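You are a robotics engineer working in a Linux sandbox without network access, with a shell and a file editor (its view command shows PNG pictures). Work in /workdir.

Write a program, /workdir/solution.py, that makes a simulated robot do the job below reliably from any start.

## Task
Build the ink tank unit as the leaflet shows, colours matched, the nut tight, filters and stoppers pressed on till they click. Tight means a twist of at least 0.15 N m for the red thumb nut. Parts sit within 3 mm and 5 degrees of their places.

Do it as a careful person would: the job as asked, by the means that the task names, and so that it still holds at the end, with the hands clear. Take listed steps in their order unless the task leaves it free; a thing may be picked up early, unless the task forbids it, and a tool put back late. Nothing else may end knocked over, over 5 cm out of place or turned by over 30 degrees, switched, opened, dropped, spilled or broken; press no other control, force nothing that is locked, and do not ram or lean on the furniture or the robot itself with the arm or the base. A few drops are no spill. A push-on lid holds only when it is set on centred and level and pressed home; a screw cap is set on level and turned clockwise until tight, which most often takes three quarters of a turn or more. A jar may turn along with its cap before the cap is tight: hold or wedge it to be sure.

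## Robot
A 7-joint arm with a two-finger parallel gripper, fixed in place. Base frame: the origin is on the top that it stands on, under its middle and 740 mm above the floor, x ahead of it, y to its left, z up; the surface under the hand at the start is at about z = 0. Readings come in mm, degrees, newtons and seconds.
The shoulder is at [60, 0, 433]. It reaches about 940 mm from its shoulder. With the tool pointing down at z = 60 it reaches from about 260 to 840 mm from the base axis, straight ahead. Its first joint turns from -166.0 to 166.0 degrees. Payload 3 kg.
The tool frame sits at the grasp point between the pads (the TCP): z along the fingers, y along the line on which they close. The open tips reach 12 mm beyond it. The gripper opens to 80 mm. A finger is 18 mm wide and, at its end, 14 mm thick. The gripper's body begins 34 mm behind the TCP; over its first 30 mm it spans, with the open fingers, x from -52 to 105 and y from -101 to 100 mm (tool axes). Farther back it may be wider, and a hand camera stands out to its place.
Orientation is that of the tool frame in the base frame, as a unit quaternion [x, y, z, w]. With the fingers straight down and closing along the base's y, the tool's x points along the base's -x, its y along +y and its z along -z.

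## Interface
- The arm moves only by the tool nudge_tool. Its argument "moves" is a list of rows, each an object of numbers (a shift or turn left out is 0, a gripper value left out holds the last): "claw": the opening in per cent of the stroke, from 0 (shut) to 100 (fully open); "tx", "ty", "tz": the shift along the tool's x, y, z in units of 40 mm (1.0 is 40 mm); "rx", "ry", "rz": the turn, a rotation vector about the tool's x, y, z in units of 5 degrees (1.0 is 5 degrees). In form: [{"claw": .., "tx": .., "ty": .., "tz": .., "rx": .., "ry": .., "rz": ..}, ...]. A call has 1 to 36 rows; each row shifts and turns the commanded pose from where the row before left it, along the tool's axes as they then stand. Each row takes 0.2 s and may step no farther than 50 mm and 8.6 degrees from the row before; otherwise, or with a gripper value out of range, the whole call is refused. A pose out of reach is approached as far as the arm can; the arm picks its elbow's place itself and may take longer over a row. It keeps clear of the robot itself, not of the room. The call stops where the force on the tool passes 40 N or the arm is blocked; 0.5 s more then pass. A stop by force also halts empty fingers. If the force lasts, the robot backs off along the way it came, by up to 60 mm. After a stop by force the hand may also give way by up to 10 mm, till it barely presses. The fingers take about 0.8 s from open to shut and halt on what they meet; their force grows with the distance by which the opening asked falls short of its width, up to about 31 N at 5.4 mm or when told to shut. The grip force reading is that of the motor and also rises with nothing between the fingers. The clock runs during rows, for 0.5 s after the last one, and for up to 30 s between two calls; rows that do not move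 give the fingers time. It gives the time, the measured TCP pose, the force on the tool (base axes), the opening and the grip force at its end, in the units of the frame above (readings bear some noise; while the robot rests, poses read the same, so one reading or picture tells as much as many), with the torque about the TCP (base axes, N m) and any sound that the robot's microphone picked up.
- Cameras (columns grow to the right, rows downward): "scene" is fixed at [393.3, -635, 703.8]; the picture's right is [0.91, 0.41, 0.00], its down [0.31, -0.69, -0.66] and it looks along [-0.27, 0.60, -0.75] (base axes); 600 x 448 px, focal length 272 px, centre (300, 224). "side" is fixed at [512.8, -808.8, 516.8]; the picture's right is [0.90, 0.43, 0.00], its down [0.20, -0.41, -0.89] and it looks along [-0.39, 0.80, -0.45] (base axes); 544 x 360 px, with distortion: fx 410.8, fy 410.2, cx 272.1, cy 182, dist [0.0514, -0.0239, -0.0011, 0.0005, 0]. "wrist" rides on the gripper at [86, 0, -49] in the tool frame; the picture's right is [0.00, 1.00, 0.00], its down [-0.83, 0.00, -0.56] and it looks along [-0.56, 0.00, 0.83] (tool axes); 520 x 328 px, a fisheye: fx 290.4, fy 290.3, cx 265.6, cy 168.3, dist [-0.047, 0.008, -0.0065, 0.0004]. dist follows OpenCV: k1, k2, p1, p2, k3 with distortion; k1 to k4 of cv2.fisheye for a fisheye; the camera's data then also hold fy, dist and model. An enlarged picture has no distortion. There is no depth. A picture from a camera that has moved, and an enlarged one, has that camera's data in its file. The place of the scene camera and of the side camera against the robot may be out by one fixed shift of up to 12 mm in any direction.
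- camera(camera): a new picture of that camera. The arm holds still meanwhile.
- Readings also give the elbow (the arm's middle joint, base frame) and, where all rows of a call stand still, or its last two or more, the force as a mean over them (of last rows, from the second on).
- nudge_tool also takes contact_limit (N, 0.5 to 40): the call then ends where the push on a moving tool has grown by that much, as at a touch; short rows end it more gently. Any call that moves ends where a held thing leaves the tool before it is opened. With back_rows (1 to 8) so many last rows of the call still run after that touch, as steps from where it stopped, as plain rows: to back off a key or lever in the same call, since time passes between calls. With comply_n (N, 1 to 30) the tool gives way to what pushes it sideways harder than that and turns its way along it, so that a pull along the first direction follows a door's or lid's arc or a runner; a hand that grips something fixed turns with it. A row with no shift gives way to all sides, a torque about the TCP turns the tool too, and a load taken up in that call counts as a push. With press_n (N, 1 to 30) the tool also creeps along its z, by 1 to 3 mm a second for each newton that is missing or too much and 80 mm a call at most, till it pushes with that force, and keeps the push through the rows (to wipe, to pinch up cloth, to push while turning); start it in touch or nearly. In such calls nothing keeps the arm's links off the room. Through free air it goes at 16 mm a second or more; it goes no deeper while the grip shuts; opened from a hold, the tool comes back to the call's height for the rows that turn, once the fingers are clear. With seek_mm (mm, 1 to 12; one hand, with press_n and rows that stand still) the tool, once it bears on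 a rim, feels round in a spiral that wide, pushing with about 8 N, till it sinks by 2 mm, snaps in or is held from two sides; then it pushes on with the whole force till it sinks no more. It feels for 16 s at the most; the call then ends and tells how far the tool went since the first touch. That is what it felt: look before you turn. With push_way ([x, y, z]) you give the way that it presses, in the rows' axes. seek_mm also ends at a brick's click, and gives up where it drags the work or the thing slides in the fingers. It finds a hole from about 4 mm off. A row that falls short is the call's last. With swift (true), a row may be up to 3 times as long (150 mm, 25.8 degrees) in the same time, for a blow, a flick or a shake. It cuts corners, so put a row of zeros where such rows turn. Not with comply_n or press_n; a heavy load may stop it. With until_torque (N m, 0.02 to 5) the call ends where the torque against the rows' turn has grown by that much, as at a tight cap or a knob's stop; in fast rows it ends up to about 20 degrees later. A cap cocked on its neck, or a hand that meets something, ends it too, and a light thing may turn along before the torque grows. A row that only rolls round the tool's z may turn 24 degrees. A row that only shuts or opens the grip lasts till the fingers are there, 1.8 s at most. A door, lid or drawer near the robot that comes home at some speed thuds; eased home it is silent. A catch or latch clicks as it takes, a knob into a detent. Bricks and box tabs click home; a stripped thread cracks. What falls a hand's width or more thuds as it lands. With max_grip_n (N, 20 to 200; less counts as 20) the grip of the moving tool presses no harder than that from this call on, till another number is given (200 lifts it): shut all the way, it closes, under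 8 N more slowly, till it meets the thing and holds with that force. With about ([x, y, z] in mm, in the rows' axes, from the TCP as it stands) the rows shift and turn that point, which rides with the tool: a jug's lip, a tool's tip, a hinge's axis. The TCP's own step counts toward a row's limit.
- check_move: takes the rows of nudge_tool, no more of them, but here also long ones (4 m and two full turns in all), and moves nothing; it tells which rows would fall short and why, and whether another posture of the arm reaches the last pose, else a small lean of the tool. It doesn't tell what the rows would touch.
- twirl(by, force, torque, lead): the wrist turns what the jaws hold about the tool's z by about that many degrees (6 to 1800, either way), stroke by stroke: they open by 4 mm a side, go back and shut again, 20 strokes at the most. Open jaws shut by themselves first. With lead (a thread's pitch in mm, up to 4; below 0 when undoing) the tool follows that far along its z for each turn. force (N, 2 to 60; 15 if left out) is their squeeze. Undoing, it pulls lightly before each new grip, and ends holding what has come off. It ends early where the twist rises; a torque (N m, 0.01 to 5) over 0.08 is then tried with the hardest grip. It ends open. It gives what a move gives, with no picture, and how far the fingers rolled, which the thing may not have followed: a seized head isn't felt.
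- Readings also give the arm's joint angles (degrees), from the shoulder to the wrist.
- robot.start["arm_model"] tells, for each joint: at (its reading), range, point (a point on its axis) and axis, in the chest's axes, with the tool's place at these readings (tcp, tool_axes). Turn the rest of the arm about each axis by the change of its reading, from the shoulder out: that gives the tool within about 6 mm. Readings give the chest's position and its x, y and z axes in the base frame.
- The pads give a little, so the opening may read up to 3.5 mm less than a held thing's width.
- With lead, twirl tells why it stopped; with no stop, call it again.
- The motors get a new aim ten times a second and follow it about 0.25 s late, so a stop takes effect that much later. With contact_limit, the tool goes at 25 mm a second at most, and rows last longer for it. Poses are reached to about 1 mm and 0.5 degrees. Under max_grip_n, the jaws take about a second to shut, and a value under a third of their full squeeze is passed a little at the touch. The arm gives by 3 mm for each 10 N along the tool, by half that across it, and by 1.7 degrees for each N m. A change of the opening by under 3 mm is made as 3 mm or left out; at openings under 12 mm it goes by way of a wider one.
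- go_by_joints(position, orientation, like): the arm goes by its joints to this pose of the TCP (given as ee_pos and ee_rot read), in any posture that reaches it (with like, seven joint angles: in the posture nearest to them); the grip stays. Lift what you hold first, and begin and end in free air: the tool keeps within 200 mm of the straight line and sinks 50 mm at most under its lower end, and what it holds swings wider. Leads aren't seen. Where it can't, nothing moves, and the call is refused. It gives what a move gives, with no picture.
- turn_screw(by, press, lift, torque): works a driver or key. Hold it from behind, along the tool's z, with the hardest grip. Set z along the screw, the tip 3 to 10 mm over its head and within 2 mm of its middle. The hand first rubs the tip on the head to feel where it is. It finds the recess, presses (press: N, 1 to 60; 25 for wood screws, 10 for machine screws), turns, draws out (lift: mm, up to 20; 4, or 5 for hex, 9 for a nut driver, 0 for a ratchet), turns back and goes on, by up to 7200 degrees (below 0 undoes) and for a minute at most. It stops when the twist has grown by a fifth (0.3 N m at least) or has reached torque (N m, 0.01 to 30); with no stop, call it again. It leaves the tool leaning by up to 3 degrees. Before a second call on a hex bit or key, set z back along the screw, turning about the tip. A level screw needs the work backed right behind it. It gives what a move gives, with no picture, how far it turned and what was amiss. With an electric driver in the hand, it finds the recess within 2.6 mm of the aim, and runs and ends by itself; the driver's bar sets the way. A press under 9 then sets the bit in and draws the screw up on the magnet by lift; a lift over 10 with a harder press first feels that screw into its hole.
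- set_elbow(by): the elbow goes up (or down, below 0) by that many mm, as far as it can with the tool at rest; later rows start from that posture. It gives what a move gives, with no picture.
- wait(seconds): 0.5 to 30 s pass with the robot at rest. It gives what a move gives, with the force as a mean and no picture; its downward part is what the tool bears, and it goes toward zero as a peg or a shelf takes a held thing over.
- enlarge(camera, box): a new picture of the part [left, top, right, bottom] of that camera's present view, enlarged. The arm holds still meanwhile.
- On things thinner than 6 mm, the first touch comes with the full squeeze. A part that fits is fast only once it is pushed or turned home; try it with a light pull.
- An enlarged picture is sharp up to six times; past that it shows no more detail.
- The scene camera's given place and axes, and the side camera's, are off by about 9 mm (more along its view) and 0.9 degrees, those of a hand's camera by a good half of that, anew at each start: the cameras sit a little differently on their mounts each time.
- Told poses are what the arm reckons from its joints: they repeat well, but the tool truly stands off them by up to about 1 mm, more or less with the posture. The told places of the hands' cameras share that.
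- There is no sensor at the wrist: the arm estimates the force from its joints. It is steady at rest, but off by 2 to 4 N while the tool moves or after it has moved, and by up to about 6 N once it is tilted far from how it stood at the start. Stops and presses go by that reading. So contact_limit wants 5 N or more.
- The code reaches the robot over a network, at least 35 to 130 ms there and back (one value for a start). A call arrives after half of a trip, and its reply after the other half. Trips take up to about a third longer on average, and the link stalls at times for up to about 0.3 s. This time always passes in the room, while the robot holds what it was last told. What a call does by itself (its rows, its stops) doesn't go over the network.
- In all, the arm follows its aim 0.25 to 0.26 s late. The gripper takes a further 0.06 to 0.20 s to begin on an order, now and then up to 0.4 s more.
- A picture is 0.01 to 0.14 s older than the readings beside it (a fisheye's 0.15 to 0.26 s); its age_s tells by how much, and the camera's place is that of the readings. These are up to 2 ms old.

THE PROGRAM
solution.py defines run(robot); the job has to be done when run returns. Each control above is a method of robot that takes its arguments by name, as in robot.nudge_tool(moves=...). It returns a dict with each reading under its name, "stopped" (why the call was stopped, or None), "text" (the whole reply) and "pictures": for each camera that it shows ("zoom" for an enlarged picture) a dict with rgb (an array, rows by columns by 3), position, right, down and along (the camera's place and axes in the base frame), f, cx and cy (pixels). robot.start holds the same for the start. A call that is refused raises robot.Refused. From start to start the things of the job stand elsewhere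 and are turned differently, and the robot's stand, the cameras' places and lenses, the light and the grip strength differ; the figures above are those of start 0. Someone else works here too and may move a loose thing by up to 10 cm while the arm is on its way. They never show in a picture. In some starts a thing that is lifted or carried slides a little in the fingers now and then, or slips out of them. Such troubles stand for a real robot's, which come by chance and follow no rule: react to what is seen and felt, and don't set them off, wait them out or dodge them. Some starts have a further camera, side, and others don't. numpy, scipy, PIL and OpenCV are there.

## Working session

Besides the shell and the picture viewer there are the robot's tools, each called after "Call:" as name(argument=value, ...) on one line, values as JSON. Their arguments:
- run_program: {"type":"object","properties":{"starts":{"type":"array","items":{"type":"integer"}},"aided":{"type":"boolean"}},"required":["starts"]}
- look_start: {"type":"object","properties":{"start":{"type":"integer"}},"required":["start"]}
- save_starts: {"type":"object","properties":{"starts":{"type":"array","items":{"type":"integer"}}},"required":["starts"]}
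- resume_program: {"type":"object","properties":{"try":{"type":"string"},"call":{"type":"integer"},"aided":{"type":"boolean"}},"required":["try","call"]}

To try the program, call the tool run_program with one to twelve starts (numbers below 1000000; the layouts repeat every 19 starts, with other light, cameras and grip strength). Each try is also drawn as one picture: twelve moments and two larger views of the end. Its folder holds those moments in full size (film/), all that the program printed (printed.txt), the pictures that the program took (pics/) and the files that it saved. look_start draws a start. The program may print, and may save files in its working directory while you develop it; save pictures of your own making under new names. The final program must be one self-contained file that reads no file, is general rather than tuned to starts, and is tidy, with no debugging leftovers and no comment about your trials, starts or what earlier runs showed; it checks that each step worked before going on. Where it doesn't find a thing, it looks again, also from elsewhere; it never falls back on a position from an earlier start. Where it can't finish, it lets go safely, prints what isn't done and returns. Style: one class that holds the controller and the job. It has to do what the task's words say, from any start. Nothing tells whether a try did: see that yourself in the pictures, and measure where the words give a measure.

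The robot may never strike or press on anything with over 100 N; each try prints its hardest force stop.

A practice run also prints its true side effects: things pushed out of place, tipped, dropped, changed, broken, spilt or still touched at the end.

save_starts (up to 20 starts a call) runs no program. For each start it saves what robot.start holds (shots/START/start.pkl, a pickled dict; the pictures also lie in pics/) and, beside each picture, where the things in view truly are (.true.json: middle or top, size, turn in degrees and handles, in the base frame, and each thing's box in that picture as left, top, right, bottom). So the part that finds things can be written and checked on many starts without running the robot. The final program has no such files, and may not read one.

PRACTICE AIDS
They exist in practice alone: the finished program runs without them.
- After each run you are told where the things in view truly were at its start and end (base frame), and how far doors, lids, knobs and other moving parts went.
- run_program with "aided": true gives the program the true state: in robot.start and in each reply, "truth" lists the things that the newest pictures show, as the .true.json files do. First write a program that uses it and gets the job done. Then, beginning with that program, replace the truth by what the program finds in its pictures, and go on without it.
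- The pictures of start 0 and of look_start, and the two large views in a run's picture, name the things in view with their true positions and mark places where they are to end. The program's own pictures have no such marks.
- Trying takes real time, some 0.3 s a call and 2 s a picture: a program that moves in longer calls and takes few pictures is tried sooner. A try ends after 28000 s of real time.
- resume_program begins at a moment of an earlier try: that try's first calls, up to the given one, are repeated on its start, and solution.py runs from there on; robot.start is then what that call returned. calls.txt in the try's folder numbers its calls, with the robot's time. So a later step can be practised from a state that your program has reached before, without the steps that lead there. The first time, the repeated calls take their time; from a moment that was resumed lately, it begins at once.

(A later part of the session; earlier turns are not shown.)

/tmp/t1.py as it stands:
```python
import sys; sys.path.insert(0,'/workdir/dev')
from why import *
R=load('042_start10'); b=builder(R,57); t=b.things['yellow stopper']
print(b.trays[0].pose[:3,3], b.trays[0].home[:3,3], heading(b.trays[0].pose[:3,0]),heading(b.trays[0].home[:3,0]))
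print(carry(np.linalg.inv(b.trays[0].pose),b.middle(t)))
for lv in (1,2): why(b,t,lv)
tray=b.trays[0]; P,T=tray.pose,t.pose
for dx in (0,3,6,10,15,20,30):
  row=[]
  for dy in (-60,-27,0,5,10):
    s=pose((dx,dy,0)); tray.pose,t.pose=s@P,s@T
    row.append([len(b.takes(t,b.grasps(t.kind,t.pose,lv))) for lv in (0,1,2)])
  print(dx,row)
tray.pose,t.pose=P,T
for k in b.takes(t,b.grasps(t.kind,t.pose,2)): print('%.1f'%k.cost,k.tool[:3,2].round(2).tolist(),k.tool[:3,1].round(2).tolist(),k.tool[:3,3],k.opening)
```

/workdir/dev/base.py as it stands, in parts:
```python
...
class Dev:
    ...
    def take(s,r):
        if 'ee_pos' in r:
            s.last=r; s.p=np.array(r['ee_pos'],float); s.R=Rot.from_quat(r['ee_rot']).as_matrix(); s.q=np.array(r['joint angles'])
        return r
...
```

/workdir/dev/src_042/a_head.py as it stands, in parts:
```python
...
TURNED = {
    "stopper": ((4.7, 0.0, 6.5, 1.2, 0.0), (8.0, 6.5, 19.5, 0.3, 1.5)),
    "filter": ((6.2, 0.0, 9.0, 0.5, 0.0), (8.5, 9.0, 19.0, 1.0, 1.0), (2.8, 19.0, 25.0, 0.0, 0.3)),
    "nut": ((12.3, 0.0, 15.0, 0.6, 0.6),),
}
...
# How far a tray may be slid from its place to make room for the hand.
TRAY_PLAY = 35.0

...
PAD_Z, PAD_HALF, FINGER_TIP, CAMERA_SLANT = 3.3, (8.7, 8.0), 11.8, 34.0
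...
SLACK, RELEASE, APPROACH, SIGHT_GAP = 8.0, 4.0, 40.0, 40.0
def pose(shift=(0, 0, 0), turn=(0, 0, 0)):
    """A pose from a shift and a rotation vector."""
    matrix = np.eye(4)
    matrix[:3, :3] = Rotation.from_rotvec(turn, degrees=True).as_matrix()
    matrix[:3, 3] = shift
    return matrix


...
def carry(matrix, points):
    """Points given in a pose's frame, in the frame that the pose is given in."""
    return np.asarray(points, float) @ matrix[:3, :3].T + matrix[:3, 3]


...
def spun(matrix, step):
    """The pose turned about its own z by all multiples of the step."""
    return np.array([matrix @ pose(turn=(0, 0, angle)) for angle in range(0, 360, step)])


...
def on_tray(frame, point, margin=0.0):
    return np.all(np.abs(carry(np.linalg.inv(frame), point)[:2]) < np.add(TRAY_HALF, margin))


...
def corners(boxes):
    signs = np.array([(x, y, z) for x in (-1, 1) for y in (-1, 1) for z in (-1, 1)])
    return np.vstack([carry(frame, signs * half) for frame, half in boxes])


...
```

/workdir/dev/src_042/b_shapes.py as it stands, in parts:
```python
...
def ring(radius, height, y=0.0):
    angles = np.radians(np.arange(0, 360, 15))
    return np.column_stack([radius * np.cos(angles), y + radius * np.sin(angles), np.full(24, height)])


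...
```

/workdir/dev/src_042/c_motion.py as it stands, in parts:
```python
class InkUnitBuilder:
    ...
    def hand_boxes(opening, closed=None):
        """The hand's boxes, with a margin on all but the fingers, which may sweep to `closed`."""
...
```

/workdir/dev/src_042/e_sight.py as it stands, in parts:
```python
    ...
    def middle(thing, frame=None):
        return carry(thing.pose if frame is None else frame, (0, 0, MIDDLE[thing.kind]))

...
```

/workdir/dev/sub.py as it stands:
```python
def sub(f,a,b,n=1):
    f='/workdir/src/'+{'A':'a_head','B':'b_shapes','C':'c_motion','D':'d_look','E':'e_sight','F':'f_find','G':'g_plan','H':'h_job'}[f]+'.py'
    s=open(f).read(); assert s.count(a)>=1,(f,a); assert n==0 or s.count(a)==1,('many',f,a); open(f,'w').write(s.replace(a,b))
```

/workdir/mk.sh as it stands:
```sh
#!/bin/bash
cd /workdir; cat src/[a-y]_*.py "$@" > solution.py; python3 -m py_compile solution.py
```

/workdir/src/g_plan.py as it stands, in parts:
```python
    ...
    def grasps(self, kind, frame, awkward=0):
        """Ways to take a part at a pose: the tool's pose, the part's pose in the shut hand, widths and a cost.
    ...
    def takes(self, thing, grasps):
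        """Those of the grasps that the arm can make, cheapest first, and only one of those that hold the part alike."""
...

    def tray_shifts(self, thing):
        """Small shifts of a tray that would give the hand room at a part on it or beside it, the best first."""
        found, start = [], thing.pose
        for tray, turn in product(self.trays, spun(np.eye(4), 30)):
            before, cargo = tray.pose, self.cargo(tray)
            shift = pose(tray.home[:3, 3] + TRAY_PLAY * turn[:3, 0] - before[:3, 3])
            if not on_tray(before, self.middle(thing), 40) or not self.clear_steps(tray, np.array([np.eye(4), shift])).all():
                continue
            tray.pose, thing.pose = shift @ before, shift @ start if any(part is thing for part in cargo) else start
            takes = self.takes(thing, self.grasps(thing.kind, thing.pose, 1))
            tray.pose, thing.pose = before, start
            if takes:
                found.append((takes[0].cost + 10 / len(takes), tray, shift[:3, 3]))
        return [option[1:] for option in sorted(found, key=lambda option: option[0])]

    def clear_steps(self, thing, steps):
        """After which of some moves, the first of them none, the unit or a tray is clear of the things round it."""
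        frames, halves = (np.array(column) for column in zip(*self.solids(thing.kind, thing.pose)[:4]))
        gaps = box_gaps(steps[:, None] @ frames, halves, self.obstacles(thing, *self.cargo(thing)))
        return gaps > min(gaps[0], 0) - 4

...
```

```bash
cd /workdir && cat > /tmp/e1.py <<'E'
import sys; sys.path.insert(0,'/workdir/dev')
from sub import sub
sub('G','''                    bite = np.median(bites) if lying and skew else bites.max()
''','''                    bite = np.sort(bites)[-1 - min(abs(skew) // 11, 3) * lying]
''')
sub('G','''                        found.append(SimpleNamespace(tool=tool, grip=grip, width=width, span=span, opening=opening, cost=cost))
        return found
''','''                        found.append(SimpleNamespace(tool=tool, grip=grip, width=width, span=span, opening=span + SLACK, cost=cost))
        return [self.snug(kind, grasp) for grasp in found] if awkward > 1 and lying else found

    @staticmethod
    def snug(kind, grasp):
        """A grasp of a turned part, with the fingers opened only just round what lies between them."""
        skin = carry(grasp.grip, skin_of(kind))
        between = skin[(np.abs(skin[:, 0]) < PAD_HALF[0] + 1.5) & (skin[:, 2] < FINGER_TIP + 1.5), 1]
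        centring = pose((0, (between.min() + between.max()) / 2, 0))
        grasp.tool, grasp.grip = grasp.tool @ centring, np.linalg.solve(centring, grasp.grip)
        grasp.span = np.ceil(np.ptp(between))
        grasp.opening = grasp.span + 3
        return grasp
''')
sub('G','''                opening = span + (RELEASE if awkward > 1 else SLACK)
                lowest = carry(hand, corners(self.hand_boxes(opening)[-6:]))[:, 2].min()
''','''                lowest = carry(hand, corners(self.hand_boxes(span + SLACK)[-6:]))[:, 2].min()
''')
sub('B','''def on_axis(''','''@lru_cache(maxsize=None)
def skin_of(kind):
    """Points all over a turned part."""
    return np.vstack([ring(radius, height) for radius, foot, top, _, _ in TURNED[kind] for height in np.linspace(foot, top, 9)])


def on_axis(''')
E
python3 /tmp/e1.py; time python3 /tmp/t1.py | tail -n +10
```

```text
   [ 0.1 -5.9 -2.7 -4.9  3.5] z [-0.56, 0.25, -0.79] x [-0.72, 0.32, 0.62] at [186.7  36.8  22. ] hand 10 fittings tray ik 2.6
yellow stopper [183.8  37.   14.3] [-0.8 -0.5  0. ] 7138 grasps
 free 4 ik ok 4
   [0.7 0.9 0.9 5.1 0.9] z [-0.24, -0.0, -0.97] x [0.97, 0.0, -0.24] at [189.6  36.3  21.5] hand 3 plat ik 7.9
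   [0.8 1.2 1.7 2.1 0.6] z [-0.24, 0.05, -0.97] x [0.95, -0.22, -0.24] at [193.8  34.4  21.5] hand 10 fittings tray ik 8.2
   [0.1 1.1 1.7 2.2 0.6] z [-0.24, 0.05, -0.97] x [0.95, -0.22, -0.24] at [193.8  34.4  20.9] hand 10 fittings tray ik 8.2
   [0.1 0.9 0.9 5.1 0.9] z [-0.24, -0.0, -0.97] x [0.97, 0.0, -0.24] at [189.6  36.3  20.9] hand 3 plat ik 7.9
   [ 0.1 -1.1 -1.1 -0.5  0.6] z [-0.24, 0.05, -0.97] x [0.95, -0.22, -0.24] at [191.   35.1  20.9] hand 3 plat ik 8.3
   [ 0.8 -1.1 -1.1 -0.6  0.6] z [-0.24, 0.05, -0.97] x [0.95, -0.22, -0.24] at [191.   35.1  21.5] hand 3 plat ik 8.3
0 [[0, 0, 11], [0, 0, 6], [0, 0, 3], [0, 0, 3], [0, 0, 0]]
3 [[0, 0, 20], [0, 0, 15], [0, 0, 8], [0, 0, 8], [0, 0, 0]]
6 [[0, 1, 24], [0, 1, 19], [0, 0, 10], [0, 0, 10], [0, 0, 0]]
10 [[0, 2, 28], [0, 2, 25], [0, 0, 14], [0, 0, 12], [0, 0, 2]]
15 [[0, 4, 35], [0, 4, 37], [0, 0, 19], [0, 0, 14], [0, 0, 3]]
20 [[0, 4, 41], [0, 4, 42], [0, 0, 29], [0, 0, 22], [0, 0, 12]]
30 [[0, 6, 70], [0, 4, 29], [0, 0, 45], [0, 0, 27], [0, 0, 21]]
22.8 [-0.24, -0.0, -0.97] [0.0, -1.0, 0.0] [189.6  36.3  21.5] 25.0
27.6 [-0.24, 0.05, -0.97] [-0.22, -0.97, 0.0] [193.8  34.4  21.5] 26.0
28.3 [-0.24, 0.05, -0.97] [-0.22, -0.97, 0.0] [193.8  34.4  20.9] 26.0
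real	4m2.252s
user	3m57.855s
sys	0m0.392s
```

```bash
cd /workdir && cat > /tmp/e1.py <<'E'
import sys,re; sys.path.insert(0,'/workdir/dev')
from sub import sub
s=open('/workdir/src/g_plan.py').read()
a=s.index('    def tray_shifts'); b=s.index('    def clear_steps')
s=s[:a]+'''    def ease(self, thing):
        """A measure of how many ways there are to take a part, and how good they are."""
        return sum(take.cost ** -2 for take in self.takes(thing, self.grasps(thing.kind, thing.pose, 2)))

    def tray_shifts(self, thing):
        """Small shifts of a tray that would give the hand more room at a part on it or beside it, the best first."""
        found, start, least = [], thing.pose, 2 * self.ease(thing)
        for tray, turn in product(self.trays, spun(np.eye(4), 30)):
            before, cargo = tray.pose, self.cargo(tray)
            way = tray.home[:3, 3] + TRAY_PLAY * turn[:3, 0] - before[:3, 3]
            steps = np.array([pose(share * way) for share in np.linspace(0, 1, 21)])
            shift = steps[np.argmin(np.append(self.clear_steps(tray, steps), False)) - 1]
            if on_tray(before, self.middle(thing), 40) and np.linalg.norm(shift[:3, 3]) > 15:
                tray.pose, thing.pose = shift @ before, shift @ start if any(part is thing for part in cargo) else start
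                found.append((self.ease(thing), tray, shift[:3, 3]))
                tray.pose, thing.pose = before, start
        return [option[1:] for option in sorted(found, key=lambda option: -option[0]) if option[0] > least]

'''+s[b:]
open('/workdir/src/g_plan.py','w').write(s)
sub('A','TRAY_PLAY = 35.0','TRAY_PLAY = 38.0')
E
python3 /tmp/e1.py; (time python3 dev/lay.py 0 1 2 3 4 5 6 7 8 9 > /tmp/l1.txt) 2>&1 | grep real & (time python3 dev/lay.py 10 11 12 13 14 15 16 17 18 > /tmp/l2.txt) 2>&1 | grep real; wait; cat /tmp/l1.txt /tmp/l2.txt
```

```text
Still running in the background as job /tmp/bash_jobs.1000/bf1cd1296c3a (pid 4670).
```

```bash
cat /tmp/bash_jobs.1000/bf1cd1296c3a/stdout /tmp/bash_jobs.1000/bf1cd1296c3a/stderr; cat /workdir/dev/mc.py
```

```text
real	12m40.363s
real	13m41.233s
0 []
1 []
2 ['cyan stopper [ 214.3 -398.2]: SHOVE [[0.0, 38.0], [19.0, 33.0], [-19.0, 33.0], [-33.0, 19.0], [28.0, 16.0]] 43.4s / direct 8 0.2s']
3 []
4 []
5 ['magenta stopper [173.8 -99. ]: SHOVE [[33.0, 19.0], [19.0, 33.0], [0.0, 38.0], [38.0, 0.0], [31.0, -18.0]] 29.6s / SHOVE [[19.0, 33.0], [33.0, 19.0], [0.0, 38.0], [38.0, 0.0], [31.0, -18.0]] 29.5s']
6 []
7 []
8 ['yellow stopper [ 140.2 -215.3]: set1(7) 10 3.0s / SHOVE [[28.0, 16.0], [28.0, -16.0], [27.0, 0.0], [19.0, -33.0], [19.0, 33.0]] 32.1s']
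9 []
10 ['yellow stopper [170.   11.7]: SHOVE [[28.0, 0.0], [28.0, 16.0], [19.0, 33.0], [0.0, 38.0]] 40.5s / SHOVE [[28.0, 0.0], [28.0, 16.0], [19.0, 33.0], [0.0, 38.0]] 40.7s']
  missing 11 magenta stopper
  missing 11 black stopper
11 []
12 []
13 []
14 []
15 ['black filter [263.5 -73. ]: SHOVE [[-33.0, -19.0], [28.0, -16.0]] 45.3s / SHOVE [[-33.0, -19.0], [28.0, -16.0], [-38.0, 0.0]] 44.1s']
16 []
17 []
18 []
"""Monte Carlo of grasp coverage"""
import sys; sys.path.insert(0,'/workdir/dev')
from lay import *
def case(seed):
    g=np.random.default_rng(seed); s=int(g.choice([0,1,2,3,4,5,6,7,8,9,10,12,13,14,15,16,17,18])); b=world(s)
    order=[t for k in('tank','bar','nut','filter','stopper') for t in b.things.values() if t.kind==k]; i=g.integers(len(order)); t=order[i]
    for u in order[:i]+[u for u in order if u.kind==t.kind and u is not t]: seat(b,u)
    m=b.middle(t)
    for _ in range(200):
        p=m+g.random()*.7*(g.random()<.3)*(b.seat(t)[:3,3]-m)+g.random()**.5*100*pose(turn=(0,0,360*g.random()))[:3,0]; p[2]=0
        A=b.attitudes(t.kind,True,b.floor_at(p)); P=pose(p,(0,0,g.random()*360))@A[g.integers(len(A)) if t.kind!='nut' else g.integers(2)]
        S=b.solids(t.kind,P); O=[o for o in b.obstacles(t)]
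        if box_gaps(np.array([[x[0] for x in S]]),np.array([x[1] for x in S]),O)[0]>-1.5: break
    b.place(t,b.rested(t,P),.5); return s,b,t
if __name__=='__main__':
  n=bad=0
  for seed in range(int(sys.argv[1]),int(sys.argv[2])):
    s,b,t=case(seed); k,r=plan(b,t); n+=1; bad+=k is None
    if k is None or 'SHOVE' in r or 'set2' in r or t.kind in('tank','bar','nut') and 'set1' in r or k.cost>25: print(seed,'L',s,t.name,b.middle(t),t.pose[:3,2],'in holder',carry(np.linalg.inv(b.home),b.middle(t))[:2],r,flush=True)
  print('bad',bad,'of',n)
```

```bash
cd /workdir && sed -i 's/np.linalg.inv(b.home)/np.linalg.inv(b.holder.home)/' dev/mc.py && ./mk.sh dev/log.py
```

```text
(no output)
```

Call:
run_program(starts=[10,5,9,14,2,15], aided=true)

```text
start 10: the program ran to its end; ended at 799 s after 499 calls; force stops 0; side effects: none; picture: runs/043_start10/film.png
truly, at the start (base frame, mm): ink tank holder middle [266.0, 250.0, 53.0], turned -90.0 degrees; cyan ink tank middle [269.0, 440.0, 48.0], turned -90.0 degrees; magenta ink tank middle [387.0, 238.0, 42.0], turned 72.0 degrees; yellow ink tank middle [195.0, 440.0, 48.0], turned -90.0 degrees; black ink tank middle [343.0, 440.0, 48.0], turned -90.0 degrees; clamp bar middle [286.0, 560.0, 19.0], turned 0.0 degrees; cyan stopper middle [226.0, -132.0, 14.0], turned 170.0 degrees; cyan air filter middle [306.0, -191.0, 15.0], turned -128.0 degrees; magenta stopper middle [234.0, -3.0, 14.0], turned -145.0 degrees; magenta air filter middle [317.0, -152.0, 14.0], turned 71.0 degrees; yellow stopper middle [169.0, 11.0, 14.0], turned -57.0 degrees; yellow air filter middle [388.0, 310.0, 9.0], turned -95.0 degrees; black stopper middle [229.0, -196.0, 15.0], turned 91.0 degrees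; black air filter middle [264.0, -134.0, 15.0], turned 92.0 degrees; red thumb nut middle [338.0, -51.0, 14.0], turned -118.0 degrees; ink unit leaflet middle [586.0, 250.0, 133.0], turned -90.0 degrees
truly, at the end (base frame, mm): ink tank holder middle [266.0, 250.0, 53.0], turned -90.0 degrees; cyan ink tank middle [266.0, 328.0, 52.0], turned -90.0 degrees; magenta ink tank middle [266.0, 281.0, 52.0], turned -90.0 degrees; yellow ink tank middle [225.0, 490.0, 48.0], turned -140.0 degrees; black ink tank middle [266.0, 172.0, 52.0], turned -90.0 degrees; clamp bar middle [286.0, 560.0, 19.0], turned 0.0 degrees; cyan stopper middle [226.0, -132.0, 14.0], turned 170.0 degrees; cyan air filter middle [306.0, -191.0, 15.0], turned -128.0 degrees; magenta stopper middle [234.0, -3.0, 14.0], turned -145.0 degrees; magenta air filter middle [317.0, -152.0, 14.0], turned 71.0 degrees; yellow stopper middle [169.0, 11.0, 14.0], turned -57.0 degrees; yellow air filter middle [388.0, 310.0, 9.0], turned -95.0 degrees; black stopper middle [229.0, -196.0, 15.0], turned 91.0 degrees; black air filter middle [264.0, -134.0, 15.0], turned 92.0 degrees; red thumb nut middle [338.0, -51.0, 14.0], turned -118.0 degrees
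Trouble with the yellow tank: I find no clear way for the arm.
Trouble with the yellow tank: I find no clear way for the arm.
Trouble with the yellow tank: I find no clear way for the arm.
Trouble with the yellow tank: I find no clear way for the arm.
Trouble with the yellow tank: I find no clear way for the arm.
Trouble with the yellow tank: I find no clear way for the arm.
Trouble with the yellow tank: I find no clear way for the arm.
Trouble with the yellow tank: I find no clear way for the arm.
Not done: yellow tank, thumb nut, cyan filter, magenta filter, yellow filter, black filter, cyan stopper, magenta stopper, yellow stopper, black stopper, clamp bar.

start 5: the program ran to its end; ended at 1616 s after 893 calls; force stops 0; side effects: none; picture: runs/043_start5/film.png
truly, at the start (base frame, mm): ink tank holder middle [506.0, 201.0, 53.0], turned -135.0 degrees; cyan ink tank middle [540.0, 513.0, 42.0], turned -38.0 degrees; magenta ink tank middle [747.0, 228.0, 48.0], turned -135.0 degrees; yellow ink tank middle [638.0, 430.0, 48.0], turned 12.0 degrees; black ink tank middle [621.0, 121.0, 42.0], turned -66.0 degrees; clamp bar middle [740.0, 406.0, 19.0], turned -45.0 degrees; cyan stopper middle [281.0, 41.0, 14.0], turned 148.0 degrees; cyan air filter middle [334.0, -143.0, 15.0], turned -40.0 degrees; magenta stopper middle [173.0, -98.0, 8.0], turned -143.0 degrees; magenta air filter middle [308.0, -32.0, 15.0], turned 78.0 degrees; yellow stopper middle [216.0, -12.0, 14.0], turned 157.0 degrees; yellow air filter middle [551.0, 98.0, 9.0], turned 28.0 degrees; black stopper middle [213.0, 160.0, 8.0], turned -98.0 degrees; black air filter middle [431.0, -97.0, 15.0], turned 86.0 degrees; red thumb nut middle [386.0,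 -48.0, 14.0], turned -10.0 degrees
truly, at the end (base frame, mm): ink tank holder middle [508.0, 200.0, 53.0], turned -134.0 degrees; cyan ink tank middle [562.0, 256.0, 51.0], turned -134.0 degrees; magenta ink tank middle [530.0, 223.0, 51.0], turned -134.0 degrees; yellow ink tank middle [486.0, 177.0, 51.0], turned -134.0 degrees; black ink tank middle [453.0, 144.0, 51.0], turned -134.0 degrees; clamp bar middle [508.0, 200.0, 90.0], turned -135.0 degrees; cyan stopper middle [551.0, 268.0, 96.0], turned -57.0 degrees; cyan air filter middle [574.0, 245.0, 97.0], turned -31.0 degrees; magenta stopper middle [519.0, 234.0, 96.0], turned -33.0 degrees; magenta air filter middle [542.0, 212.0, 97.0], turned -22.0 degrees; yellow stopper middle [474.0, 188.0, 96.0], turned -130.0 degrees; yellow air filter middle [497.0, 166.0, 97.0], turned -66.0 degrees; black stopper middle [442.0, 155.0, 96.0], turned 11.0 degrees; black air filter middle [464.0, 133.0, 97.0], turned -55.0 degrees; red thumb nut middle [508.0, 200.0, 102.0], turned 61.0 degrees; ink fittings tray middle [363.0, -22.0, 8.0], turned -132.0 degrees
Trouble with the thumb nut: the held thing left the tool.
The ink tank unit is built.

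start 9: the program ran to its end; ended at 1419 s after 798 calls; force stops 0; side effects: none; picture: runs/043_start9/film.png
truly, at the start (base frame, mm): ink tank holder middle [450.0, 266.0, 53.0], turned 0.0 degrees; cyan ink tank middle [196.0, 207.0, 48.0], turned -76.0 degrees; magenta ink tank middle [487.0, 429.0, 42.0], turned -54.0 degrees; yellow ink tank middle [260.0, 195.0, 48.0], turned 0.0 degrees; black ink tank middle [376.0, 380.0, 42.0], turned -68.0 degrees; clamp bar middle [140.0, 286.0, 19.0], turned 90.0 degrees; cyan stopper middle [690.0, 86.0, 8.0], turned 171.0 degrees; cyan air filter middle [676.0, 273.0, 15.0], turned -145.0 degrees; magenta stopper middle [687.0, 13.0, 8.0], turned 72.0 degrees; magenta air filter middle [711.0, 399.0, 15.0], turned 100.0 degrees; yellow stopper middle [825.0, 132.0, 8.0], turned -149.0 degrees; yellow air filter middle [631.0, 355.0, 15.0], turned 91.0 degrees; black stopper middle [735.0, 178.0, 14.0], turned 152.0 degrees; black air filter middle [786.0, 390.0, 15.0], turned 12.0 degrees; red thumb nut middle [778.0, 311.0, 14.0], turned -5.0 degrees
truly, at the end (base frame, mm): ink tank holder middle [447.0, 265.0, 53.0], turned 1.0 degrees; cyan ink tank middle [370.0, 264.0, 51.0], turned 1.0 degrees; magenta ink tank middle [416.0, 265.0, 51.0], turned 1.0 degrees; yellow ink tank middle [479.0, 265.0, 51.0], turned 1.0 degrees; black ink tank middle [526.0, 266.0, 51.0], turned 1.0 degrees; clamp bar middle [448.0, 265.0, 90.0], turned -179.0 degrees; cyan stopper middle [370.0, 248.0, 96.0], turned 11.0 degrees; cyan air filter middle [370.0, 280.0, 97.0], turned 78.0 degrees; magenta stopper middle [416.0, 249.0, 96.0], turned -116.0 degrees; magenta air filter middle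 [415.0, 281.0, 97.0], turned 110.0 degrees; yellow stopper middle [480.0, 249.0, 96.0], turned 55.0 degrees; yellow air filter middle [479.0, 281.0, 97.0], turned 91.0 degrees; black stopper middle [526.0, 250.0, 96.0], turned -57.0 degrees; black air filter middle [526.0, 282.0, 97.0], turned 68.0 degrees; red thumb nut middle [447.0, 265.0, 102.0], turned 81.0 degrees
Trouble with the thumb nut: the arm doesn't reach down there.
Trouble with the cyan filter: the held thing left the tool.
Trouble with the cyan filter: the held thing left the tool.
The ink tank unit is built.

start 14: the program ran to its end; ended at 1243 s after 682 calls; force stops 0; side effects: none; picture: runs/043_start14/film.png
truly, at the start (base frame, mm): ink tank holder middle [436.0, -59.0, 53.0], turned -45.0 degrees; cyan ink tank middle [303.0, 77.0, 48.0], turned -45.0 degrees; magenta ink tank middle [515.0, 28.0, 42.0], turned -167.0 degrees; yellow ink tank middle [260.0, 117.0, 48.0], turned -56.0 degrees; black ink tank middle [459.0, 76.0, 42.0], turned -140.0 degrees; clamp bar middle [230.0, 174.0, 19.0], turned 45.0 degrees; cyan stopper middle [451.0, -338.0, 8.0], turned 145.0 degrees; cyan air filter middle [706.0, -264.0, 15.0], turned -146.0 degrees; magenta stopper middle [669.0, -387.0, 14.0], turned 68.0 degrees; magenta air filter middle [786.0, -267.0, 14.0], turned 155.0 degrees; yellow stopper middle [702.0, -407.0, 14.0], turned 61.0 degrees; yellow air filter middle [613.0, 10.0, 9.0], turned -168.0 degrees; black stopper middle [565.0, -452.0, 8.0], turned 160.0 degrees; black air filter middle [768.0, -306.0, 14.0], turned 136.0 degrees; red thumb nut middle [666.0, -246.0, 14.0], turned -179.0 degrees; ink unit leaflet middle [662.0, 167.0,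 133.0], turned -45.0 degrees
truly, at the end (base frame, mm): ink tank holder middle [435.0, -59.0, 53.0], turned -45.0 degrees; cyan ink tank middle [380.0, -4.0, 51.0], turned -45.0 degrees; magenta ink tank middle [412.0, -36.0, 51.0], turned -44.0 degrees; yellow ink tank middle [457.0, -82.0, 51.0], turned -45.0 degrees; black ink tank middle [490.0, -114.0, 51.0], turned -44.0 degrees; clamp bar middle [434.0, -58.0, 90.0], turned -45.0 degrees; cyan stopper middle [368.0, -15.0, 96.0], turned 46.0 degrees; cyan air filter middle [391.0, 8.0, 97.0], turned 34.0 degrees; magenta stopper middle [401.0, -48.0, 96.0], turned 26.0 degrees; magenta air filter middle [423.0, -25.0, 97.0], turned 65.0 degrees; yellow stopper middle [446.0, -93.0, 96.0], turned -114.0 degrees; yellow air filter middle [469.0, -70.0, 97.0], turned 44.0 degrees; black stopper middle [479.0, -125.0, 96.0], turned -94.0 degrees; black air filter middle [501.0, -102.0, 97.0], turned 55.0 degrees; red thumb nut middle [435.0, -59.0, 102.0], turned -84.0 degrees
The ink tank unit is built.

start 2: the program ran to its end; ended at 1486 s after 801 calls; force stops 0; side effects: none; picture: runs/043_start2/film.png
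truly, at the start (base frame, mm): ink tank holder middle [266.0, 50.0, 53.0], turned -90.0 degrees; cyan ink tank middle [269.0, 240.0, 48.0], turned -90.0 degrees; magenta ink tank middle [405.0, 140.0, 42.0], turned 98.0 degrees; yellow ink tank middle [195.0, 240.0, 48.0], turned -90.0 degrees; black ink tank middle [416.0, 239.0, 48.0], turned -43.0 degrees; clamp bar middle [286.0, 360.0, 19.0], turned 0.0 degrees; cyan stopper middle [214.0, -397.0, 8.0], turned -165.0 degrees; cyan air filter middle [364.0, -244.0, 15.0], turned -136.0 degrees; magenta stopper middle [21.0, -161.0, 8.0], turned 16.0 degrees; magenta air filter middle [285.0, -231.0, 15.0], turned 62.0 degrees; yellow stopper middle [229.0, -326.0, 14.0], turned -11.0 degrees; yellow air filter middle [361.0, 17.0, 9.0], turned 10.0 degrees; black stopper middle [174.0, -173.0, 14.0], turned -16.0 degrees; black air filter middle [419.0, -232.0, 15.0], turned 64.0 degrees; red thumb nut middle [363.0, -299.0, 14.0], turned 19.0 degrees; ink fittings tray middle [303.0, -235.0, 8.0], turned -89.0 degrees
truly, at the end (base frame, mm): ink tank holder middle [266.0, 50.0, 53.0], turned -90.0 degrees; cyan ink tank middle [267.0, 128.0, 51.0], turned -90.0 degrees; magenta ink tank middle [266.0, 82.0, 51.0], turned -91.0 degrees; yellow ink tank middle [265.0, 18.0, 51.0], turned -90.0 degrees; black ink tank middle [265.0, -28.0, 51.0], turned -91.0 degrees; clamp bar middle [266.0, 50.0, 90.0], turned 89.0 degrees; cyan stopper middle [251.0, 129.0, 96.0], turned -8.0 degrees; cyan air filter middle [283.0, 128.0, 97.0], turned -12.0 degrees; magenta stopper middle [250.0, 82.0, 96.0], turned 37.0 degrees; magenta air filter middle [282.0, 82.0, 97.0], turned 22.0 degrees; yellow stopper middle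 [249.0, 18.0, 96.0], turned 160.0 degrees; yellow air filter middle [281.0, 18.0, 97.0], turned 0.0 degrees; black stopper middle [249.0, -28.0, 96.0], turned -56.0 degrees; black air filter middle [281.0, -29.0, 97.0], turned 10.0 degrees; red thumb nut middle [266.0, 50.0, 102.0], turned -167.0 degrees; ink unit leaflet middle [586.0, 50.0, 133.0], turned -90.0 degrees
The ink tank unit is built.

start 15: the program ran to its end; ended at 3960 s after 2137 calls; force stops 0; side effects: none; picture: runs/043_start15/film.png
truly, at the start (base frame, mm): ink tank holder middle [266.0, 50.0, 53.0], turned -90.0 degrees; cyan ink tank middle [269.0, 240.0, 48.0], turned -90.0 degrees; magenta ink tank middle [381.0, -39.0, 42.0], turned -159.0 degrees; yellow ink tank middle [195.0, 240.0, 48.0], turned -90.0 degrees; black ink tank middle [390.0, 122.0, 42.0], turned 108.0 degrees; clamp bar middle [286.0, 360.0, 19.0], turned 0.0 degrees; cyan stopper middle [97.0, -408.0, 8.0], turned 25.0 degrees; cyan air filter middle [328.0, -349.0, 15.0], turned 166.0 degrees; magenta stopper middle [53.0, -347.0, 8.0], turned 21.0 degrees; magenta air filter middle [365.0, -366.0, 15.0], turned 112.0 degrees; yellow stopper middle [245.0, -276.0, 14.0], turned 75.0 degrees; yellow air filter middle [371.0, 32.0, 9.0], turned -148.0 degrees; black stopper middle [173.0, -187.0, 14.0], turned -168.0 degrees; black air filter middle [264.0, -73.0, 8.0], turned 90.0 degrees; red thumb nut middle [398.0, -265.0, 14.0], turned 142.0 degrees; ink unit leaflet middle [586.0, 50.0, 133.0], turned -90.0 degrees
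truly, at the end (base frame, mm): ink tank holder middle [267.0, 50.0, 53.0], turned -90.0 degrees; cyan ink tank middle [267.0, 128.0, 51.0], turned -90.0 degrees; magenta ink tank middle [267.0, 81.0, 51.0], turned -91.0 degrees; yellow ink tank middle [267.0, 17.0, 51.0], turned -90.0 degrees; black ink tank middle [266.0, -29.0, 51.0], turned -90.0 degrees; clamp bar middle [267.0, 50.0, 90.0], turned 90.0 degrees; cyan stopper middle [97.0, -408.0, 8.0], turned 25.0 degrees; cyan air filter middle [283.0, 128.0, 97.0], turned -10.0 degrees; magenta stopper middle [53.0, -347.0, 8.0], turned 21.0 degrees; magenta air filter middle [283.0, 81.0, 97.0], turned 4.0 degrees; yellow stopper middle [246.0, -276.0, 14.0], turned 2.0 degrees; yellow air filter middle [283.0, 17.0, 97.0], turned -10.0 degrees; black stopper middle [172.0, -186.0, 14.0], turned 108.0 degrees; black air filter middle [264.0, -74.0, 8.0], turned 90.0 degrees; red thumb nut middle [267.0, 50.0, 102.0], turned -54.0 degrees
Trouble with the yellow tank: the held thing left the tool.
Trouble with the black filter: I find no way to take the black filter.
Trouble with the black filter: I don't find the black filter.
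Trouble with the black filter: I don't find the black filter.
Trouble with the black filter: I find no way to take the black filter.
Trouble with the black filter: I find no way to take the black filter.
Trouble with the black filter: I don't find the black filter.
Trouble with the black filter: I find no way to take the black filter.
Trouble with the black filter: I don't find the black filter.
Not done: black filter, cyan stopper, magenta stopper, yellow stopper, black stopper.
```

```bash
cd /workdir; grep -vE "sight.*survey|fit.*survey|fit.*tray" runs/043_start10/log.txt | sed -n '/== yellow tank/,$p' | head -n 50 | cut -c1-260; echo; grep -vE "fit.*survey|fit.*tray" runs/043_start15/log.txt | grep -E "black filter|take|shifts|SLIDE|NO " | sed -n '/== black filter/,$p' | head -n 50 | cut -c1-220
```

```text
== yellow tank call 182 t 343 cpu 152
  sight92 examine yellow tank ['0.83/9.3', '0.83/9.3', '0.83/9.3'] [195.  439.3  42.2] axis [-0.  0.  1.] err [-0.  -0.7 -1.8] 3.7s
  fit93 examine yellow tank share 0.71 ev 6.7 moved [-0.1  0.1 -0. ] [-0.   0.   0.3] err [-0.1 -0.5 -0.2]
  fit96 watch_tanks black tank share 0.63 ev 2.4 moved [ 0.1 -0.5 -2.4] [ 0.5 -0.3 -0.2] err [-0.1 -1.6 -2.6]
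  take97 cost 3.5 w 50 tool z [0.0, -0.24, -0.97] at [194.9 440.3  80.5] part in hand [-17.2   0.   72.2] 0.2s
  fit98 close_on yellow tank share 0.65 ev 3.7 moved [ 0.3 -0.4 -0. ] [ 0.   0.  -0.1] err [ 0.2 -0.9 -0.2]
   #196 nudge_tool {'contact_limit': 7.0} [195.3 440.   80.3] F [-0.2  0.1 -0.8] gap 57.9   
  lower left 0.0
   #197 nudge_tool {} [195.3 440.1  80.3] F [ 0.3  0.3 -1. ] gap 49.3   
   #205 go_by_joints REFUSED it found no way there; nothing moved
   #205 go_by_joints REFUSED it found no way there; nothing moved
   #205 go_by_joints REFUSED it found no way there; nothing moved
   #205 go_by_joints REFUSED it found no way there; nothing moved
!! Trouble with the yellow tank: I find no clear way for the arm.
  RECOVER
   #211 nudge_tool {'contact_limit': 7.0} [225.7 450.9  80.1] F [-0.8  0.5  1.3] gap 49.3  stopped in row 16: the force on the tool changed by as much as was asked 
  lower left 3.8
  laid
== yellow tank call 213 t 392 cpu 158
  sight99 examine yellow tank ['0.86/9.9', '0.86/9.9', '0.85/9.8'] [224.7 449.9  42.4] axis [-0.  0.  1.] err [-0.3 -1.1 -1.6] 3.5s
  fit100 examine yellow tank share 0.77 ev 8.1 moved [-0.5 -0.3 -0. ] [ 0. -0.  0.] err [-0.8 -1.4 -0.2]
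  fit103 watch_tanks black tank share 0.73 ev 3.9 moved [-0.5 -0.1 -1.3] [-0.2  0.2 -0.1] err [-0.7 -1.1 -1.5]
  take104 cost 3.5 w 50 tool z [-0.19, -0.15, -0.97] at [224.8 450.1  80.5] part in hand [-17.2   0.   72.2] 0.3s
  fit105 close_on yellow tank share 0.74 ev 5.1 moved [ 0.2 -0.2 -0. ] [ 0.  -0.  -0.1] err [-0.6 -1.6 -0.2]
   #227 nudge_tool {'contact_limit': 7.0} [224.8 450.3  80.7] F [-0.1 -0.1  0.3] gap 58.2   
  lower left 0.0
   #228 nudge_tool {} [224.8 450.3  80.8] F [-0.1 -0.1  0.4] gap 49.3   
   #235 go_by_joints REFUSED it found no way there; nothing moved
   #236 go_by_joints REFUSED it found no way there; nothing moved
   #237 go_by_joints REFUSED it found no way there; nothing moved
   #238 go_by_joints REFUSED it found no way there; nothing moved
!! Trouble with the yellow tank: I find no clear way for the arm.
  RECOVER
   #243 nudge_tool {'contact_limit': 7.0} [226.2 450.1  81.1] F [0.3 0.4 0.5] gap 49.3  stopped in row 16: the force on the tool changed by as much as was asked 
  lower left 4.4
  laid
== black tank call 245 t 442 cpu 163
  sight106 examine black tank ['0.78/8.1', '0.78/8.1', '0.78/8.0'] [342.5 439.1  41.6] axis [-0.  0.  1.] err [-0.5 -0.9 -2.4] 3.6s
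  fit107 examine black tank share 0.74 ev 7.2 moved [-0.5 -0.3 -0. ] [ 0. -0. -0.] err [-0.9 -1.3 -0.2]
  fit110 watch_tanks yellow tank share 0.83 ev 4.3 moved [-1.5  0.1 -3.4] [-0.1  0.3 -0.6] err [-1.9 -1.3 -3.2]
  take111 cost 3.3 w 50 tool z [0.0, 0.24, -0.97] at [342.  437.9  75.5] part in hand [16.  -0.  67.3] 0.3s
  fit112 close_on black tank share 0.66 ev 3.7 moved [ 0.9  2.3 -0. ] [0. 0. 0.] err [-0.1  1.  -0.2]
   #259 nudge_tool {'contact_limit': 7.0} [342.7 440.1  75.7] F [ 0.4  1.2 -0.2] gap 58.2   
  lower left 0.0
   #260 nudge_tool {} [343.  439.9  75.6] F [-0.1  0.9 -1. ] gap 49.9   
  fit113 check_grip black tank share 0.89 ev 7.0 moved [ 0.2  0.  -0.6] [-0.6  0.1  0.2] err [-0.5  1.2 -0.7]
  fit114 sight_unit holder share 0.79 ev 6.2 moved [-0.4 -0.2 -0.6] [ 0. -0.  0.] err [-0.6 -0.6 -0.8]
  fit115 sight_unit holder share 0.79 ev 6.2 moved [-0.4 -0.2 -0.6] [ 0. -0.  0.] err [-0.6 -0.6 -0.8]
   #273 nudge_tool {'contact_limit': 7.0} [263.5 170.4 103.9] F [ 0.2  0.4 -1.3] gap 49.9  stopped in row 19: the force on the tool changed by as much as was asked 
  lower left 2.0

== black filter call 475 t 956 cpu 142
  sight212 examine black filter ['0.34/-0.7', '0.31/-1.0', '0.28/-1.2'] [258.6 -64.1  12.2] axis [0.1 1.  0.2] err [-5.4  9.4  4.1] 0.8s
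  sight213 search black filter ['0.72/1.6', '0.49/0.5', '0.41/0.1'] [263.6 -73.   11.1] axis [1. 0. 0.] err [-0.9  0.9  3.1] 1.4s
  sight214 search black filter ['0.48/0.3', '0.29/-0.5', '0.28/-0.5'] [287.1  53.5  46.2] axis [0.1 0.1 1. ] err [ 23.  127.5  37.7] 0.5s
  sight215 search black filter ['0.41/0.1', '0.36/-0.2', '0.35/-0.3'] [249.8 -33.9 101. ] axis [ 0.  -0.1  1. ] err [-14.2  40.2  92.5] 0.4s
  sight216 examine black filter ['0.31/-1.0', '0.30/-1.1', '0.26/-1.5'] [246.3 -72.6   6.5] axis [-1.  -0.1  0.1] err [-17.3   1.4  -1.5] 0.7s
  sight217 examine black filter ['0.41/0.1', '0.36/-0.6', '0.20/-2.3'] [ 172.7 -185.6   10.2] axis [ 0. -0. -1.] err [ -91.3 -111.6    2.7] 0.7s
  sight218 examine black filter ['0.37/-0.5', '0.22/-2.9', '0.20/-3.0'] [ 173.4 -185.    11.6] axis [-0. -0. -1.] err [ -90.6 -111.     4.1] 1.0s
  sight219 examine black filter ['0.30/-1.2', '0.29/-1.2', '0.29/-1.3'] [285.4  50.   40.4] axis [-0.1 -0.1  1. ] err [ 21.4 124.   31.9] 0.8s
  sight220 search black filter ['0.70/1.5', '0.58/1.0', '0.44/0.1'] [263.7 -73.   11. ] axis [1. 0. 0.] err [-0.8  1.   3. ] 1.7s
  sight221 search black filter ['0.44/0.2', '0.37/-0.1', '0.36/-0.3'] [287.7  52.1  46.7] axis [0.  0.1 1. ] err [ 23.7 126.1  38.2] 0.6s
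  sight222 search black filter ['0.36/-0.2', '0.30/-0.5', '0.20/-1.3'] [251.2 -32.9 100.6] axis [ 0.  -0.1  1. ] err [-12.8  41.2  92.1] 0.5s
  sight223 examine black filter ['0.22/-1.6', '0.20/-2.2', '0.07/-2.7'] [231.3 100.9  13.7] axis [-0.9 -0.3  0. ] err [-32.2 175.1   5.7] 0.8s
  NO ROUTE [ -8.7 -26.1   2.9 160.5  21.6  41.7  98. ] [  0.1 -17.3 -45.8 144.6  -0.9  55.5  57. ]
  NO ROUTE [ -8.7 -26.1   2.9 160.5  21.6  41.7  98. ] [-41.7 -11.7 -17.4 146.   36.4  45.4  75. ]
  NO ROUTE [ -8.7 -26.1   2.9 160.5  21.6  41.7  98. ] [ 15.7 -20.5 -60.3 143.7  -5.3  50.1  81. ]
  NO ROUTE [ -8.7 -26.1   2.9 160.5  21.6  41.7  98. ] [  5.4 -14.7 -65.1 139.4  19.4  53.   69. ]
  sight224 search black filter ['0.52/1.4', '0.39/-0.1', '0.36/-0.3'] [ 174.6 -186.2   13.3] axis [ 0.  -0.1 -1. ] err [ -89.4 -112.2    5.8] 7.9s
  sight225 search black filter ['0.43/0.2', '0.40/-0.0', '0.33/-0.6'] [289.4  50.3  39.3] axis [-0.9  0.5  0.1] err [ 25.8 124.   31.2] 1.5s
  sight226 search black filter ['0.23/-1.5', '0.21/-1.7', '0.23/-1.9'] [327.   87.3  95. ] axis [0.1 1.  0.1] err [ 63.  160.8  86.9] 1.3s
  sight227 examine black filter ['0.36/-0.5', '0.35/-0.6', '0.25/-2.0'] [265.9 -79.3  31.1] axis [ 1.  -0.   0.1] err [ 1.4 -5.3 23. ] 0.7s
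  sight228 examine black filter ['0.24/-1.7', '0.18/-3.4', '0.14/-4.1'] [283.6 -46.2  32.2] axis [-0.3  1.   0. ] err [19.8 27.3 24.1] 0.9s
  sight229 examine black filter ['0.23/-1.4', '0.23/-1.8', '0.19/-2.1'] [303.4  90.5   8.9] axis [ 0.1 -1.  -0.1] err [ 39.3 165.    1. ] 0.7s
  sight230 search black filter ['0.43/0.2', '0.41/0.1', '0.39/-0.1'] [297.2  24.   12.2] axis [-1.   0.3  0.1] err [33.7 97.8  4.1] 7.8s
  sight231 search black filter ['0.39/-0.1', '0.23/-1.3', '0.22/-1.9'] [231.5 -21.4  39.5] axis [0.  1.  0.1] err [-32.5  52.1  31.5] 1.5s
  sight232 search black filter ['0.24/-1.0', '0.19/-2.2'] [270.1  32.5  91.2] axis [ 0.9  0.3 -0.1] err [  5.6 106.3  83.3] 1.3s
  sight233 examine black filter ['0.29/-1.0', '0.26/-1.3', '0.25/-1.6'] [298.7  10.1   9.1] axis [-0.9 -0.4 -0. ] err [35.1 84.3  1.1] 0.6s
  sight234 examine black filter ['0.79/3.5', '0.41/0.1', '0.30/-1.0'] [264.4 -73.8   7.9] axis [ 1.  -0.   0.1] err [-0.1  0.2 -0.1] 0.7s
  fit235 examine black filter share 0.72 ev 2.8 moved [ 0.4  0.2 -0. ] [0.  0.  2.7] err [0.3 0.3 0.8]
  take238 None 0.1s
  take239 None 0.2s
  take240 None 0.9s
  shifts [] 30.0s
  take241 None 3.1s
!! Trouble with the black filter: I find no way to take the black filter.
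== black filter call 673 t 1332 cpu 224
  sight242 examine black filter ['0.38/-0.2', '0.26/-1.7', '0.24/-1.7'] [264.1 -80.1   9.3] axis [ 0.8 -0.6  0. ] err [-0.3 -5.8  1.3] 0.8s
  sight243 examine black filter ['0.27/-1.3', '0.20/-2.8', '0.14/-3.4'] [264.9 -79.2  10.6] axis [ 0.8 -0.6  0.2] err [ 0.5 -4.9  2.5] 1.0s
  sight244 search black filter ['0.76/2.0', '0.72/1.6', '0.48/0.5'] [263.7 -73.1  11.1] axis [1.  0.  0.1] err [-0.8  0.9  3.1] 1.5s
  sight245 search black filter ['0.41/0.0', '0.37/-0.2', '0.32/-0.4'] [247.4  59.8  41.5] axis [ 0.8 -0.6  0.2] err [-17.  134.   33.4] 0.5s
  sight246 search black filter ['0.43/0.1', '0.39/-0.1', '0.34/-0.3'] [272.9  35.1  96. ] axis [ 0.9  0.4 -0.1] err [  8.5 108.9  88.1] 0.5s
  sight247 examine black filter ['0.22/-1.6', '0.20/-1.8', '0.19/-2.6'] [265.2 -91.   13.6] axis [-1.   0.   0.1] err [  1.7 -17.1   5.5] 0.8s
  sight248 examine black filter ['0.38/-0.2', '0.32/-1.0', '0.26/-1.8'] [ 172.1 -185.8    9.7] axis [-0.1  0.  -1. ] err [ -91.9 -111.8    2.2] 0.7s
  sight249 examine black filter ['0.35/-0.7', '0.21/-2.7', '0.22/-3.0'] [ 172.8 -185.1   10.8] axis [-0.1 -0.  -1. ] err [ -91.2 -111.1    3.3] 1.0s
  sight250 examine black filter ['0.29/-0.6', '0.13/-3.3', '0.08/-3.5'] [264.8  33.2  95.3] axis [ 0.9 -0.5 -0.1] err [  0.3 107.4  87.3] 0.7s
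  sight251 search black filter ['0.71/1.6', '0.67/1.3', '0.58/1.1'] [263.7 -73.   10.9] axis [1. 0. 0.] err [-0.8  1.   2.9] 1.6s
  sight252 search black filter ['0.41/0.0', '0.38/-0.1', '0.33/-0.4'] [287.2  55.3  46.4] axis [ 0.1 -0.2  1. ] err [ 23.2 129.4  37.9] 0.5s
  sight253 search black filter ['0.53/0.7', '0.39/-0.1', '0.36/-0.2'] [250.2 -31.5 100.6] axis [-0.2 -0.   1. ] err [-13.7  42.5  92.1] 0.5s
  NO ROUTE [-103.5  -18.3   74.6  162.  -141.2  -28.8   -4.9] [ 83.8 -16.7 -74.4 161.5 143.7 -27.9   3. ]
  sight254 examine black filter ['0.34/-0.6', '0.33/-0.8', '0.31/-0.8'] [254.5 -30.   91.3] axis [-0.6 -0.8 -0. ] err [-9.2 44.4 83.3] 0.8s
```

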